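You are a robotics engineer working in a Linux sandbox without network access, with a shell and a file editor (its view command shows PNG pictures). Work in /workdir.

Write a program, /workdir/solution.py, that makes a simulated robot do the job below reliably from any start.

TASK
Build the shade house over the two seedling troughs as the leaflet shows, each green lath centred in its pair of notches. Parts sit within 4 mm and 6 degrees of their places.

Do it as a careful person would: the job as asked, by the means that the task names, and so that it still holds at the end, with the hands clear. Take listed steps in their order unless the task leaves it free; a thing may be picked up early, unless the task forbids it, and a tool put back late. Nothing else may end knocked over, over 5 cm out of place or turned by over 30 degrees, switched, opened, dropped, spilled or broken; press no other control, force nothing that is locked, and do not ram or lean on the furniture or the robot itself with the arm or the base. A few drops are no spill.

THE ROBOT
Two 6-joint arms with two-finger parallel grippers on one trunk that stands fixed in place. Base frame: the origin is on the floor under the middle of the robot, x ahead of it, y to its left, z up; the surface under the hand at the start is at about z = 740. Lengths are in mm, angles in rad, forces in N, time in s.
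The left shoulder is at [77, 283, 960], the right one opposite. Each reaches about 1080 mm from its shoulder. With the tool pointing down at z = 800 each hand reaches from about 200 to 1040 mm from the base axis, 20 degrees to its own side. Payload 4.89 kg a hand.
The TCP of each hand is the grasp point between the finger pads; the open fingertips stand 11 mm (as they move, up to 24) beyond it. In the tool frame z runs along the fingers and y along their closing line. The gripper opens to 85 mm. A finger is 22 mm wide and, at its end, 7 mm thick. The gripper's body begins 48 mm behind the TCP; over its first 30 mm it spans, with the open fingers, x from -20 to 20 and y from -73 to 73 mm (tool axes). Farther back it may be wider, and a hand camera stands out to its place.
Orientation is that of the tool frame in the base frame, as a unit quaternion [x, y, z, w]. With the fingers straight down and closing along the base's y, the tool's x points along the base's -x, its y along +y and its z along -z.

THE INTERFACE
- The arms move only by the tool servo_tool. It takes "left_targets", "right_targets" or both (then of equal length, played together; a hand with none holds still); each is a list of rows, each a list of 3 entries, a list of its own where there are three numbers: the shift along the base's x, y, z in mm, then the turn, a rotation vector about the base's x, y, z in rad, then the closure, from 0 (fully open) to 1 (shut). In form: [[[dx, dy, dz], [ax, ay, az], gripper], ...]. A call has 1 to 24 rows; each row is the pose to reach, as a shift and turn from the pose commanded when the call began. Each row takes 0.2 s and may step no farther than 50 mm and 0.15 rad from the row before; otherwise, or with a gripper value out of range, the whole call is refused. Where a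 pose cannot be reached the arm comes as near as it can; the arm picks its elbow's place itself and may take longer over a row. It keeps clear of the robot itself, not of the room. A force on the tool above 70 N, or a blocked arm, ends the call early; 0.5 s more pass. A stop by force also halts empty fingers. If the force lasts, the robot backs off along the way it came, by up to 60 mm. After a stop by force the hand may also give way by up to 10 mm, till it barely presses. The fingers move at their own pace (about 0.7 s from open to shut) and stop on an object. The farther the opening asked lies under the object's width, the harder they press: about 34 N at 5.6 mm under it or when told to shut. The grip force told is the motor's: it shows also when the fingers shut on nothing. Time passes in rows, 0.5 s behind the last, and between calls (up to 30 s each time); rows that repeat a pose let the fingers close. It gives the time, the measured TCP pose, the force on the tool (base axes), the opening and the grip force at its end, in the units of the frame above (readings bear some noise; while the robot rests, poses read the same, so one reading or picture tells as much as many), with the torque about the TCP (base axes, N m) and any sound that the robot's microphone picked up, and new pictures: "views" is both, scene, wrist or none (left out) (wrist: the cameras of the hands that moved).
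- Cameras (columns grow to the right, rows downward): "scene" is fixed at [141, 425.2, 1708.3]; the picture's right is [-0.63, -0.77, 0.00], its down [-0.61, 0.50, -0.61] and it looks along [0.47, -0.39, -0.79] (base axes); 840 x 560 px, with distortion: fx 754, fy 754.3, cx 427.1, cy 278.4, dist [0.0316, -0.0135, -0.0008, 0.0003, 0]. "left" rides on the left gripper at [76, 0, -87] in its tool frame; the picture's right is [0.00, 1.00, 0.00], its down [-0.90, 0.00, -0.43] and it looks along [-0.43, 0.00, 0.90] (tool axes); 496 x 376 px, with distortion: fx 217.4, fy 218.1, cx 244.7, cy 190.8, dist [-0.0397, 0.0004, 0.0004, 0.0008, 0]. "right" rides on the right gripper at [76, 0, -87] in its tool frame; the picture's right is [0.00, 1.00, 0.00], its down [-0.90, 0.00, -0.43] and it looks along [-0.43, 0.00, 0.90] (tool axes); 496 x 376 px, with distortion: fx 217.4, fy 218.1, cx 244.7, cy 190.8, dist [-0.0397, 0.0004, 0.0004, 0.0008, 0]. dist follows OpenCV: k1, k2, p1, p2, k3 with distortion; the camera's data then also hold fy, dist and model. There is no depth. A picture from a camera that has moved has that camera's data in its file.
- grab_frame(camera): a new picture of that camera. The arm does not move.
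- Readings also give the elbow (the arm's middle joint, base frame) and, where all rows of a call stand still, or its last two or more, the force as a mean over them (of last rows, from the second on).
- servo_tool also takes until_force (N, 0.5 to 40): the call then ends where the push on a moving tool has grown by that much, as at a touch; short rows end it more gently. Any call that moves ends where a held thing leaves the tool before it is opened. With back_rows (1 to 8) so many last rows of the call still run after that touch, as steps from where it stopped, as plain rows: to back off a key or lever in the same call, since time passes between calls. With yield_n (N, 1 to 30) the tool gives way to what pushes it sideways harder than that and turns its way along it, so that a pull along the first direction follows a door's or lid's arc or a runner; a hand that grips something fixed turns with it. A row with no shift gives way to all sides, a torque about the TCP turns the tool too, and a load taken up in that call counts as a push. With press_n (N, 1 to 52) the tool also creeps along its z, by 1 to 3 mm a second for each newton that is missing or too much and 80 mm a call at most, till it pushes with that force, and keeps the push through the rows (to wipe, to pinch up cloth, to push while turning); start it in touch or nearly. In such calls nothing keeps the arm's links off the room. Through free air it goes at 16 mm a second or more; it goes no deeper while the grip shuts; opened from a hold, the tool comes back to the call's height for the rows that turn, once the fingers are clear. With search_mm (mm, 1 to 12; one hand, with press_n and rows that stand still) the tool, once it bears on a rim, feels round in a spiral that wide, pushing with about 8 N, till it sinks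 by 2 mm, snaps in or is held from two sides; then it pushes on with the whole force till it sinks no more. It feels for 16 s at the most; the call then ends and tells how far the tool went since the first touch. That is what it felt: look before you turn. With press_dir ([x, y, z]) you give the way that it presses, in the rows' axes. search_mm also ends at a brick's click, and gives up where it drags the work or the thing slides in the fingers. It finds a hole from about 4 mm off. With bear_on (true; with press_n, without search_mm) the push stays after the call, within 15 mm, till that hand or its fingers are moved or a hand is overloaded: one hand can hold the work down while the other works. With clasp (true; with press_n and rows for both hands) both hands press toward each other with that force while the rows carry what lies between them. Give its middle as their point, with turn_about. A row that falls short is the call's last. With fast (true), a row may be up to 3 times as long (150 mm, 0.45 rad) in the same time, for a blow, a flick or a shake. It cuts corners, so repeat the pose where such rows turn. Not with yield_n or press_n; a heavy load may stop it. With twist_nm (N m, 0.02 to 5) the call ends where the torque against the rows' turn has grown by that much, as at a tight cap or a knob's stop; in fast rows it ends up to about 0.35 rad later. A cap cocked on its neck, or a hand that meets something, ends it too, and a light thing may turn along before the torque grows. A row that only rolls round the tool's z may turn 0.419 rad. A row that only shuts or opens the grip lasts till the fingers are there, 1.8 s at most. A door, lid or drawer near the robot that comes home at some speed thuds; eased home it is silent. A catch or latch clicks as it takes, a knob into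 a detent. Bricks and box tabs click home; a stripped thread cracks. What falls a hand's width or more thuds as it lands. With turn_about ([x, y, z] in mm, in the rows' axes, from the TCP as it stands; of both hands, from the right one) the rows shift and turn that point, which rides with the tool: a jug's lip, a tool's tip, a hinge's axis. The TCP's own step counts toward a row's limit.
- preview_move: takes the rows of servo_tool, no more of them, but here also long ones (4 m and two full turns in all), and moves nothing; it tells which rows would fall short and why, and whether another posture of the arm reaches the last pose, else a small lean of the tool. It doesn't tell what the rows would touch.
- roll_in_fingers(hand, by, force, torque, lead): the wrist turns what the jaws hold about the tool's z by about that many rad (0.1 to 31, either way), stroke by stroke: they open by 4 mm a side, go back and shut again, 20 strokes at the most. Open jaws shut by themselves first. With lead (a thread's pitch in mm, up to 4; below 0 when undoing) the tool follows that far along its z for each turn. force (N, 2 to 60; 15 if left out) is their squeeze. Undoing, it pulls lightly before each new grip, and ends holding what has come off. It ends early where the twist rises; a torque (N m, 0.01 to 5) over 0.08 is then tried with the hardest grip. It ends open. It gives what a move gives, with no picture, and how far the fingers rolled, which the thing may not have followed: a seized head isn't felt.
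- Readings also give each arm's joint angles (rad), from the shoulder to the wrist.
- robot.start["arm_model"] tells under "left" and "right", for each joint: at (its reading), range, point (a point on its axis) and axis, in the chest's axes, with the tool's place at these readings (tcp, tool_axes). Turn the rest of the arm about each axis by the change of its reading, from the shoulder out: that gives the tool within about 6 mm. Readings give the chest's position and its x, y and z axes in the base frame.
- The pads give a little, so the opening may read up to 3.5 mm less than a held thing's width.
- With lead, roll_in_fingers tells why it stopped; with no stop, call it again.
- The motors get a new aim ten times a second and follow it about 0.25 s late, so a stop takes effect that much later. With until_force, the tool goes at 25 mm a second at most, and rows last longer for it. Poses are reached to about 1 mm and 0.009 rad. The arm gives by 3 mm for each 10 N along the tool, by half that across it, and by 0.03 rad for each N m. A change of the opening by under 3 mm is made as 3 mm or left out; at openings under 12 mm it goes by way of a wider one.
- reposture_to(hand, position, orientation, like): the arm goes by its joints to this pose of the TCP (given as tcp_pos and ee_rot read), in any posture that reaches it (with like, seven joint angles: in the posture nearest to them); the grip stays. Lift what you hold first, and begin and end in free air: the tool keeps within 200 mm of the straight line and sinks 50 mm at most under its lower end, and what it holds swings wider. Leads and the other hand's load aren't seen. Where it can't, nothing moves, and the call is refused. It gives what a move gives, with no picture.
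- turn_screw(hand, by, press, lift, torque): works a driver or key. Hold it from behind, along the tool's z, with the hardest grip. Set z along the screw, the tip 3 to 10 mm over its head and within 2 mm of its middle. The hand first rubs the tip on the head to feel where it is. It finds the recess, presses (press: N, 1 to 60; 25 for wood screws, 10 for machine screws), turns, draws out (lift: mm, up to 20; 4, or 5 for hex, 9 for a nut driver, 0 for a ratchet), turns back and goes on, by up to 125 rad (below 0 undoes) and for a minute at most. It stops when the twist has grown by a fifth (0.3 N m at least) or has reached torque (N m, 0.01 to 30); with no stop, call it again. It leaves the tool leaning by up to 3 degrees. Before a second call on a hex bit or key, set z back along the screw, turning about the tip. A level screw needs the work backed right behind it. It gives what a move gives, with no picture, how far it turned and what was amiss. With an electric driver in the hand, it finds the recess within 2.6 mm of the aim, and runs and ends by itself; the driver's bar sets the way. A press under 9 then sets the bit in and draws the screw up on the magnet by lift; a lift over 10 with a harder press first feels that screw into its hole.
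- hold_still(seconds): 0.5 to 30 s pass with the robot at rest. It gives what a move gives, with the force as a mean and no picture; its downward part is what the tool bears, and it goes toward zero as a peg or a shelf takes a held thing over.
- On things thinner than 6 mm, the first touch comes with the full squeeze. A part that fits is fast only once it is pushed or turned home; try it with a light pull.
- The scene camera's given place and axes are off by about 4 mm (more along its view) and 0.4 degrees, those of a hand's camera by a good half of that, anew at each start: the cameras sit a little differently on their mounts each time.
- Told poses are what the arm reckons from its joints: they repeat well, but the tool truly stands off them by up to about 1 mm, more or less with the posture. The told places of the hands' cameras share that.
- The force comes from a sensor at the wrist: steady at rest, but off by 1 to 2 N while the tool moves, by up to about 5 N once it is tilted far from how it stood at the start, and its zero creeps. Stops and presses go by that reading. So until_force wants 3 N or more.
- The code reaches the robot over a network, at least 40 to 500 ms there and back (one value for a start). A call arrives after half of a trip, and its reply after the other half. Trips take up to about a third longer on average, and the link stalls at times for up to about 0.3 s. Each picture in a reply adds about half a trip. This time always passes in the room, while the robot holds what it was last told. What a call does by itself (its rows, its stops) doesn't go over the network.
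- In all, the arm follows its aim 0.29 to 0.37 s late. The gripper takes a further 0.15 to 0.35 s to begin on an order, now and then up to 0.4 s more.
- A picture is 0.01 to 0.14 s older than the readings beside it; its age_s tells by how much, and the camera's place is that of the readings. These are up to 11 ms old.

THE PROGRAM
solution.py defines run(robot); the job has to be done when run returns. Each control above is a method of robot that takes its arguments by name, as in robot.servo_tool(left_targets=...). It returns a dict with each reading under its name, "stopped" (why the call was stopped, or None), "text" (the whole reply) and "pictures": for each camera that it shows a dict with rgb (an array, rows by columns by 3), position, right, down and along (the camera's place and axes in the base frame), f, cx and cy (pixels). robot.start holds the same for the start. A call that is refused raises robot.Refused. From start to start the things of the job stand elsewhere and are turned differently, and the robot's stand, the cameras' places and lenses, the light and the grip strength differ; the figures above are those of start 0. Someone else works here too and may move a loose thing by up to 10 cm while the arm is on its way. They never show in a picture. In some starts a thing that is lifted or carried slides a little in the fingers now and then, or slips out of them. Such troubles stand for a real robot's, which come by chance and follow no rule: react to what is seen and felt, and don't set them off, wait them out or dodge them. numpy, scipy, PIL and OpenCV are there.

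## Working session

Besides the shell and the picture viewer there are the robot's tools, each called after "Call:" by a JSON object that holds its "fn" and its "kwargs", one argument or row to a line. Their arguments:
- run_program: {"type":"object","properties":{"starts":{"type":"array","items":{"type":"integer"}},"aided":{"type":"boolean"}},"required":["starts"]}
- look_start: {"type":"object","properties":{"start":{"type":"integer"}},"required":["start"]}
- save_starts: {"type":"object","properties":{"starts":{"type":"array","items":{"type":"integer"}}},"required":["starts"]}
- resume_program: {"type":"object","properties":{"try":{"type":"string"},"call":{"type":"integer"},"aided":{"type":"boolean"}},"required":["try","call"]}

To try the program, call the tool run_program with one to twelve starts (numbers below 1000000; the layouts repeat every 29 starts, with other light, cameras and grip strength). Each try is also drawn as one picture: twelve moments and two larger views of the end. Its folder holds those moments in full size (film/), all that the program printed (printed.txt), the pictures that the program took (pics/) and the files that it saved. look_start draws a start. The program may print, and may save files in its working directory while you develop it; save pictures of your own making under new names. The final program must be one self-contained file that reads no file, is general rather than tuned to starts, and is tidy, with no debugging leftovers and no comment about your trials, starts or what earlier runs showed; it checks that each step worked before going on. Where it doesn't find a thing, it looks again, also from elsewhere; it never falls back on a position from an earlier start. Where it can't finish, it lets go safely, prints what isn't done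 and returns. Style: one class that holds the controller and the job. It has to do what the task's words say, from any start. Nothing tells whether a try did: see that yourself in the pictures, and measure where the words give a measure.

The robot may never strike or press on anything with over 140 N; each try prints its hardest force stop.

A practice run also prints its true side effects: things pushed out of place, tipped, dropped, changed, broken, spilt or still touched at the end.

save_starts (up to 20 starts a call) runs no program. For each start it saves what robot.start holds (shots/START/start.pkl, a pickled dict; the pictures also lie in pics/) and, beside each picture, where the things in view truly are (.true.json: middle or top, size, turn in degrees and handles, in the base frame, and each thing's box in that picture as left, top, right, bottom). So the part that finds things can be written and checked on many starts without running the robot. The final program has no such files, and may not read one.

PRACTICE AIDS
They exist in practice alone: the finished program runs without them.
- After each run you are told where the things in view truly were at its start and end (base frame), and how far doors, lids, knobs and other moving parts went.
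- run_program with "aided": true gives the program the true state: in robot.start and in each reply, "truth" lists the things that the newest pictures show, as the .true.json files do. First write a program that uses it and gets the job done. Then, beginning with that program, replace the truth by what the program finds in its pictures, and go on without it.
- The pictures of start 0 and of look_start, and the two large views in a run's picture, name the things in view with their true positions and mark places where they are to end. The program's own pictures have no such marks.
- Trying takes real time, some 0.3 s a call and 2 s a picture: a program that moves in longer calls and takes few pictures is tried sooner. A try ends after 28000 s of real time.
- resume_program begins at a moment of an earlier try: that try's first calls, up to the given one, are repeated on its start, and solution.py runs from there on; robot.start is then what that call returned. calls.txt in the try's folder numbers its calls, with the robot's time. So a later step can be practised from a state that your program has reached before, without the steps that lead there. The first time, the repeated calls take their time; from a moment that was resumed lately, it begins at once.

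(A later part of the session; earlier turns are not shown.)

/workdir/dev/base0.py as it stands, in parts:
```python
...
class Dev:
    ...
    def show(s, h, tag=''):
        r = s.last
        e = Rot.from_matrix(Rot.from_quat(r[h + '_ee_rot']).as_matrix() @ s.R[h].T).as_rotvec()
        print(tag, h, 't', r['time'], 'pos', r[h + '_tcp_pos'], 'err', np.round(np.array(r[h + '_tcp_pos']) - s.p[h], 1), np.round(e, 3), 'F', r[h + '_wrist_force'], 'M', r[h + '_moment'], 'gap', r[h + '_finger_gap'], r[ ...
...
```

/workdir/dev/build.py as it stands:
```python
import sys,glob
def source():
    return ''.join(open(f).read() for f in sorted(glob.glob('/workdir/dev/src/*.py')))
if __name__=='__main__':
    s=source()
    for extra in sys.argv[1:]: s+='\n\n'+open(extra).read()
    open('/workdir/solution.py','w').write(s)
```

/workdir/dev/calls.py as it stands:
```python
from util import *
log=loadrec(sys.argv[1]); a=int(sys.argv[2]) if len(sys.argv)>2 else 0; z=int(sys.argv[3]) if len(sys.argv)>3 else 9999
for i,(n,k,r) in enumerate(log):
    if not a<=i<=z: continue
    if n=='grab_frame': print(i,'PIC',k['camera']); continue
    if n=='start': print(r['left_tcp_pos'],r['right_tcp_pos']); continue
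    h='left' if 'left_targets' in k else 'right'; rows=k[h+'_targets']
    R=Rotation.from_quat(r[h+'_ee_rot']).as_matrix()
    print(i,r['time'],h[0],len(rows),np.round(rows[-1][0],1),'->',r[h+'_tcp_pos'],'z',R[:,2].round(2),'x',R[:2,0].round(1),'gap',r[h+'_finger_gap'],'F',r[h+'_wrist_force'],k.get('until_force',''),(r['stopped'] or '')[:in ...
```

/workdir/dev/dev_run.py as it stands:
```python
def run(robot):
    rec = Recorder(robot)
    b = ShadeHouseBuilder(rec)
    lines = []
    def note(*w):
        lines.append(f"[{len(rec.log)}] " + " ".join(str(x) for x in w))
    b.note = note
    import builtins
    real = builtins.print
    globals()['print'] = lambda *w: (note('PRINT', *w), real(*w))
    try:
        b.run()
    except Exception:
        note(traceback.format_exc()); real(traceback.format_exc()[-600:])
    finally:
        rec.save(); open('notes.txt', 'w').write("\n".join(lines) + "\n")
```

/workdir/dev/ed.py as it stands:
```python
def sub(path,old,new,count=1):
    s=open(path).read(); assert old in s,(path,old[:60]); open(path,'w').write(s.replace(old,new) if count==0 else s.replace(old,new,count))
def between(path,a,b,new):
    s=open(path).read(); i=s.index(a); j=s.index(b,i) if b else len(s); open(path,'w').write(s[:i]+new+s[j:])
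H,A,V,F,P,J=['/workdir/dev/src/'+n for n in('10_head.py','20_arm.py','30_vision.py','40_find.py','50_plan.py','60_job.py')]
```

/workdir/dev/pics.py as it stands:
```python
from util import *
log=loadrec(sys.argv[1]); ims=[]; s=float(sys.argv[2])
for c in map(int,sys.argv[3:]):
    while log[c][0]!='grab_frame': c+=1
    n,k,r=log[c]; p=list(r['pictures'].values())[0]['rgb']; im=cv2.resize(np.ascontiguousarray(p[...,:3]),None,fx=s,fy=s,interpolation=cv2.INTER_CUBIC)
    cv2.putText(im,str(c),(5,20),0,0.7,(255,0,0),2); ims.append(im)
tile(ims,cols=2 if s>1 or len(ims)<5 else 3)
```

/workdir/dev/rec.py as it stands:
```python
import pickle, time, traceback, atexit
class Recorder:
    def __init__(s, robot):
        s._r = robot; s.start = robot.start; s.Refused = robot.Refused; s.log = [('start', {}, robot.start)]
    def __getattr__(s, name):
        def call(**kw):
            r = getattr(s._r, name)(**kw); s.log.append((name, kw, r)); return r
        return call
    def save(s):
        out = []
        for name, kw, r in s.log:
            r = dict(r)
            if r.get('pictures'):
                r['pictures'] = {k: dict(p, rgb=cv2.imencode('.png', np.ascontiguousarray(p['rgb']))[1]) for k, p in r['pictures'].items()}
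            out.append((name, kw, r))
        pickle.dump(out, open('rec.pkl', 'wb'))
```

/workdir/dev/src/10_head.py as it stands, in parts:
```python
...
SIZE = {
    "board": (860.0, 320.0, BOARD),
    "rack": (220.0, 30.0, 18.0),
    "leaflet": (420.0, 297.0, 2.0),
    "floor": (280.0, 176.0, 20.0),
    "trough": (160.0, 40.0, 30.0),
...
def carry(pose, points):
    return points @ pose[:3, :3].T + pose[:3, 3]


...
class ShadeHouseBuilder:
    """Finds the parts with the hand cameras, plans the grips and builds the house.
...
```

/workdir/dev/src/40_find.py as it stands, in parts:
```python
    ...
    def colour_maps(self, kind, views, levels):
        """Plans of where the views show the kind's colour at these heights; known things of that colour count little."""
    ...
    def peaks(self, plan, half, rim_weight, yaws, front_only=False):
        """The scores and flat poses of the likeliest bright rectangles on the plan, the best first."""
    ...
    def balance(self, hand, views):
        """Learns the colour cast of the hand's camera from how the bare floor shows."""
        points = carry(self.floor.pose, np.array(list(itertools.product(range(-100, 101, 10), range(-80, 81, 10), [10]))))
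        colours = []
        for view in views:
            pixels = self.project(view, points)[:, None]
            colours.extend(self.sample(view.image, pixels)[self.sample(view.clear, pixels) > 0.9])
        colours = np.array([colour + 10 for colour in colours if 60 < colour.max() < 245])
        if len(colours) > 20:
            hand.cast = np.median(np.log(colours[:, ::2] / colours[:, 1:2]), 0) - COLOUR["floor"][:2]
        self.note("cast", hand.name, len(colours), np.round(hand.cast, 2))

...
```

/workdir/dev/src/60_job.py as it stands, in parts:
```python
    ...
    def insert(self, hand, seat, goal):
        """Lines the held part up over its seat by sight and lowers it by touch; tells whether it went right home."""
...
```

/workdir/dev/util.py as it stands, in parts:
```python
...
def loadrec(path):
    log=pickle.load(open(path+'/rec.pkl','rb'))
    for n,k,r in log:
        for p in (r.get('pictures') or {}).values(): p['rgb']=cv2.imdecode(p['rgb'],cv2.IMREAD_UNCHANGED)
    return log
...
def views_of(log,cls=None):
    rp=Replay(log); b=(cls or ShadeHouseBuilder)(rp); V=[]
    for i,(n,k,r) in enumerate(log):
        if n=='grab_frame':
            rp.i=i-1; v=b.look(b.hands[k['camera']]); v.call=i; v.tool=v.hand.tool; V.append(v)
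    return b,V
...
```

```bash
cd /workdir/dev && grep "judge leaflet" ../runs/016_start152/notes.txt | head -12 | cut -c1-90; grep -E "judge leaflet|found leaflet" ../runs/015_start152/notes.txt | head -8 | cut -c1-90;  grep -h "judge leaflet" ../runs/015_*/notes.txt ../runs/012_*/notes.txt | awk '$5>0.5{printf "%s ",$5}'; python pics.py ../runs/016_start152 1 11 43
```

```text
[16]   judge leaflet False 0.97 39 1.0 [988.9 -61.7 876. ]
[16]   judge leaflet False 0.42 26 1.0 [934.4 140.2 874.7]
[16]   judge leaflet False 0.57 14 1.0 [1045.5 -265.   872.5]
[16] found leaflet [988.9 -61.7 876. ] [ 0.27 -0.96  0.  ] [-0.83 -0.23  0.51]
[51]   judge leaflet False 0.94 129 1.0 [986.8 -65.  873.8]
[51]   judge leaflet False 0.44 78 1.0 [933.3 145.3 869. ]
[51]   judge leaflet False 0.43 32 1.0 [1048.5 -275.2  870.9]
[51] found leaflet [986.8 -65.  873.8] [ 0.27 -0.96  0.  ] [-0.84 -0.23  0.49]
0.95 0.61 0.95 0.53 0.52 0.97 0.61 0.94 0.63 0.96 0.56 0.78 0.97 0.57 0.94 0.99 0.53 0.95 0.59 0.98 0.98 0.99 0.98 0.98 0.94 0.98 0.55 0.98 0.93 0.78 0.51 0.96 0.54 0.97 0.58 0.96 0.56 0.98 1.0 0.57 0.94 0.59 
```

View /workdir/v/a.png

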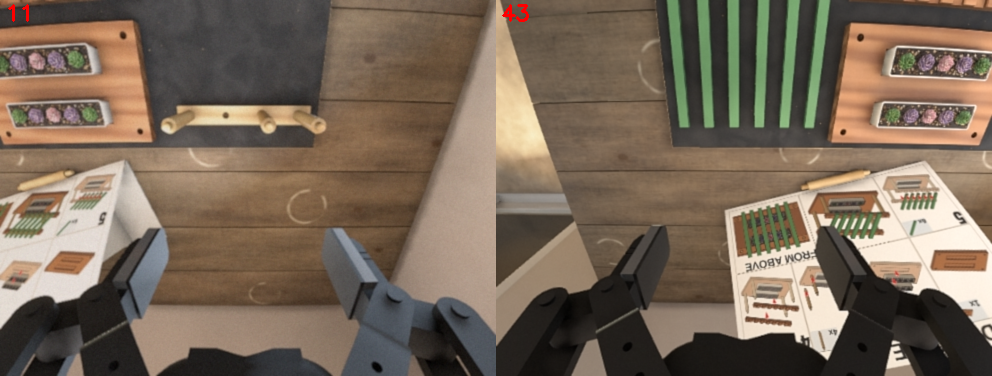

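```bash
cd /workdir/dev && grep -h " cast " ../runs/016_start152/notes.txt ../runs/015_start152/notes.txt | head; cat > t29.py <<'EOF'
from events import *
import os
for run in sorted(glob.glob('../runs/01[256]*')):
    log=loadrec(run)[:52]; b,V=views_of(log)
    L=[l for l in open(run+'/notes.txt')]
    casts={l.split()[2]:np.array(l[l.rindex('[')+1:l.rindex(']')].split(),float) for l in L if ' cast ' in l}
    f=[l for l in L if 'found floor' in l][0]; b.middle[:2]=np.array(f.split('[')[2].split(']')[0].split(),float)[:2]
    out=[]
    for h in b.hands.values():
        h.cast=casts[h.name]; W=[v for v in V if v.hand is h][:4]
        if not W: continue
        P=next(b.colour_maps('leaflet',W,[740.])); pk=next(b.peaks(P,(210,12),1.0,range(-135,-44,3),True),(0,))
        px=np.vstack([v.image[(v.image[...,1]>150)&(v.image.max(2)<250)&(v.clear>.9)&(v.image[...,2]>0.8*v.image[...,1])] for v in W])+10
        out.append((h.cast.round(2),round(float(pk[0]),2),(np.median(np.log(px[:,::2]/px[:,1:2]),0)-h.cast).round(2)))
    print(run[-12:],*[x for o in out for x in o])
EOF
python t29.py
```

```text
[15] cast left 1341 [-0.07  0.06]
[24] cast left 2221 [-0.05  0.05]
[47] cast right 874 [-0.11  0.09]
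[56] cast right 1684 [-0.09  0.09]
[16] cast left 1248 [ 0.01 -0.01]
[39] cast right 392 [0.02 0.  ]
012_start118 [-0.02 -0.02] 0.82 [ 0.08 -0.07] [0.01 0.03] 0.8 [ 0.11 -0.18]
012_start120 [ 0.02 -0.04] 0.72 [ 0.05 -0.05] [-0.01  0.02] 0.76 [ 0.05 -0.09]
012_start124 [-0.03  0.02] 0.75 [ 0.06 -0.07] [-0.04  0.05] 0.75 [ 0.16 -0.2 ]
012_start127 [-0.02  0.  ] 0.81 [ 0.1  -0.11] [-0.02  0.02] 0.81 [ 0.13 -0.18]
012_start137 [-0.03  0.02] 0.77 [ 0.11 -0.09] [0.03 0.01] 0.84 [ 0.12 -0.18]
015_start142 [-0.03  0.01] 0.83 [ 0.09 -0.08] [0.01 0.02] 0.79 [ 0.06 -0.11]
015_start146 [-0.01  0.01] 0.8 [ 0.08 -0.07] [-0.    0.05] 0.84 [ 0.12 -0.17]
015_start149 [ 0.04 -0.01] 0.76 [ 0.07 -0.07] [-0.01  0.04] 0.73 [ 0.1  -0.15]
015_start152 [ 0.01 -0.01] 0.69 [ 0.1 -0.1] [0.02 0.  ] 0.81 [ 0.07 -0.13]
015_start155 [-0.01 -0.  ] 0.82 [ 0.11 -0.1 ] [-0.03  0.05] 0.71 [ 0.16 -0.21]
015_start160 [-0.03  0.02] 0.75 [ 0.1 -0.1] [-0.05  0.05] 0.78 [ 0.13 -0.19]
015_start163 [0.01 0.  ] 0.83 [ 0.09 -0.08] [0.03 0.01] 0.77 [ 0.12 -0.18]
015_start167 [ 0.02 -0.01] 0.83 [ 0.08 -0.09] [-0.04  0.03] 0.8 [ 0.12 -0.16]
016_start152 [-0.05  0.05] 0.0 [ 0.17 -0.16] [-0.09  0.09] 0.0 [ 0.21 -0.23]
```

```bash
cd /workdir && python - <<'EOF'
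import sys; sys.path.insert(0,'dev')
from ed import *
sub(F,'''        points = carry(self.floor.pose, np.array(list(itertools.product(range(-100, 101, 10), range(-80, 81, 10), [10]))))
        colours = []
''','''        places = itertools.product(range(-130, 131, 10), range(-80, 81, 10), [SIZE["floor"][2] / 2])
        points, colours = carry(self.floor.pose, np.array([place for place in places if abs(place[0]) > 95])), []
''')
sub(F,"from how the bare floor shows.","from how the floor's ends show.")
EOF
python dev/build.py dev/rec.py dev/dev_run.py
```

```text
(no output)
```

Call:
{"fn": "resume_program", "kwargs": {
  "try": "015_start152",
  "call": 191,
  "aided": true
}}

```text
start 152: the program ran to its end; ended at 1097 s after 354 calls; force stops 0; side effects: none; picture: runs/017_start152/film.png
truly, at the start (base frame, mm): seedling trough middle [542.0, 397.0, 772.0], turned -100.0 degrees; seedling trough middle [691.0, 316.0, 772.0], turned -102.0 degrees; round post middle [775.0, 438.0, 825.0], turned -90.0 degrees; round post middle [775.0, 378.0, 825.0], turned -90.0 degrees; round post middle [775.0, 318.0, 825.0], turned -90.0 degrees; round post middle [775.0, 258.0, 825.0], turned -90.0 degrees; notched beam middle [599.0, 48.0, 761.0], turned -90.0 degrees; notched beam middle [529.0, 134.0, 761.0], turned 79.0 degrees; green lath middle [695.0, -132.0, 757.0], turned -90.0 degrees; green lath middle [695.0, -176.0, 757.0], turned -90.0 degrees; green lath middle [695.0, -220.0, 757.0], turned -90.0 degrees; green lath middle [695.0, -264.0, 757.0], turned -90.0 degrees; green lath middle [695.0, -308.0, 757.0], turned -90.0 degrees; green lath middle [695.0, -352.0, 757.0], turned -90.0 degrees; black potting board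 middle [675.0, 48.0, 755.0], turned -90.0 degrees; shade house floor middle [730.0, 48.0, 762.0], turned -90.0 degrees
truly, at the end (base frame, mm): seedling trough middle [768.0, 48.0, 786.0], turned 90.0 degrees; seedling trough middle [692.0, 48.0, 786.0], turned 90.0 degrees; round post middle [800.0, 170.0, 827.0], turned -120.0 degrees; round post middle [660.0, -74.0, 827.0], turned -120.0 degrees; round post middle [660.0, 170.0, 827.0], turned 11.0 degrees; round post middle [800.0, -74.0, 827.0], turned -121.0 degrees; notched beam middle [800.0, 48.0, 891.0], turned -90.0 degrees; notched beam middle [660.0, 48.0, 891.0], turned 90.0 degrees; green lath middle [730.0, 103.0, 899.0], turned 90.0 degrees; green lath middle [729.0, 140.0, 899.0], turned -90.0 degrees; green lath middle [729.0, -44.0, 899.0], turned -90.0 degrees; green lath middle [729.0, 67.0, 899.0], turned -90.0 degrees; green lath middle [730.0, 30.0, 899.0], turned -90.0 degrees; green lath middle [730.0, -7.0, 899.0], turned -90.0 degrees
The shade house is built.
```

```bash
cd /workdir && python dev/story.py runs/017_start152 | cut -c1-300; grep -h " cast " runs/017_start152/notes.txt; cd dev; python events.py ../runs/017_start152 | cut -c1-150 | head
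```

```text
== runs/017_start152 
[83]TpoL1.6@775,258,826 f10.7 p0.87
[127]TpoL0.2@775,378,826 p0.81 <144 post [901. -62. 748.] [  83. -309.   -0.]> Fpo@980,-367,748
[329]TlaR0.4@694,-221,757 p1.0 <355 The shade house is built.>
[18] cast left 629 [ 0.03 -0.02]
[41] cast right 253 [0.02 0.01]
== ../runs/017_start152
155 NEW round post [980.0, -366.0, 749.0] 15.0 90
```

```bash
cd /workdir && cat > dev/until.py <<'EOF'
def _step(self, plain=ShadeHouseBuilder.step):
    if self.seats and all(s.part for s in self.seats if s.kind == UNTIL): return False
    return plain(self)
ShadeHouseBuilder.step = _step
EOF
echo 'UNTIL = "trough"' > /tmp/u.py; python dev/build.py dev/rec.py dev/until.py /tmp/u.py dev/dev_run.py; sed -n 143,160p runs/015_start149/calls.txt | tr '\n' ';' | cut -c1-400;  sed -n 128,140p runs/015_start149/calls.txt | tr '\n' ';'
```

```text
143 281.0 s servo_tool;144 282.9 s servo_tool;145 284.6 s servo_tool;146 288.6 s servo_tool;147 289.5 s servo_tool;148 289.6 s grab_frame;149 291.6 s servo_tool;150 292.5 s servo_tool;151 292.6 s grab_frame;152 294.0 s servo_tool;153 294.9 s servo_tool;154 295.0 s grab_frame;155 296.4 s servo_tool;156 297.3 s servo_tool;157 297.4 s grab_frame;158 324.3 s servo_tool;159 325.2 s servo_tool;160 325.3
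128 261.5 s servo_tool;129 261.5 s grab_frame;130 263.0 s servo_tool;131 263.9 s servo_tool;132 263.9 s grab_frame;133 265.1 s servo_tool;134 266.1 s servo_tool;135 266.1 s grab_frame;136 267.5 s servo_tool;137 268.4 s servo_tool;138 268.5 s grab_frame;139 275.2 s servo_tool;140 277.7 s servo_tool;
```

Call:
{"fn": "resume_program", "kwargs": {
  "try": "015_start146",
  "call": 101,
  "aided": true
}}

```text
start 146: the program ran to its end; ended at 3795 s after 1617 calls; force stops 0; side effects: none; picture: runs/018_start146/film.png
truly, at the start (base frame, mm): seedling trough middle [558.0, 310.0, 772.0], turned -96.0 degrees; seedling trough middle [644.0, 256.0, 772.0], turned 73.0 degrees; round post middle [725.0, 338.0, 825.0], turned -90.0 degrees; round post middle [725.0, 278.0, 825.0], turned -90.0 degrees; round post middle [725.0, 218.0, 825.0], turned -90.0 degrees; round post middle [725.0, 158.0, 825.0], turned -90.0 degrees; notched beam middle [549.0, -52.0, 761.0], turned -90.0 degrees; notched beam middle [496.0, -52.0, 761.0], turned -90.0 degrees; green lath middle [645.0, -232.0, 757.0], turned -90.0 degrees; green lath middle [511.0, -372.0, 757.0], turned -175.0 degrees; green lath middle [645.0, -320.0, 757.0], turned -90.0 degrees; green lath middle [645.0, -364.0, 757.0], turned -90.0 degrees; green lath middle [645.0, -408.0, 757.0], turned -90.0 degrees; green lath middle [645.0, -452.0, 757.0], turned -90.0 degrees; black potting board middle [625.0, -52.0, 755.0], turned -90.0 degrees; shade house floor middle [680.0, -52.0, 762.0], turned -90.0 degrees
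truly, at the end (base frame, mm): seedling trough middle [597.0, 126.0, 771.0], turned 0.0 degrees; seedling trough middle [718.0, -52.0, 786.0], turned -90.0 degrees; round post middle [725.0, 338.0, 825.0], turned -90.0 degrees; round post middle [725.0, 278.0, 825.0], turned -90.0 degrees; round post middle [725.0, 218.0, 825.0], turned -90.0 degrees; round post middle [725.0, 158.0, 825.0], turned -90.0 degrees; notched beam middle [549.0, -52.0, 761.0], turned -90.0 degrees; notched beam middle [496.0, -52.0, 761.0], turned -90.0 degrees; green lath middle [645.0, -232.0, 757.0], turned -90.0 degrees; green lath middle [511.0, -372.0, 757.0], turned -175.0 degrees; green lath middle [645.0, -320.0, 757.0], turned -90.0 degrees; green lath middle [645.0, -364.0, 757.0], turned -90.0 degrees; green lath middle [645.0, -408.0, 757.0], turned -90.0 degrees; green lath middle [645.0, -452.0, 757.0], turned -90.0 degrees
Setback: something has been moved
Setback: something has been moved
Too many attempts have failed.
Not done: 1 x trough, 4 x post, 2 x beam, 6 x lath
```

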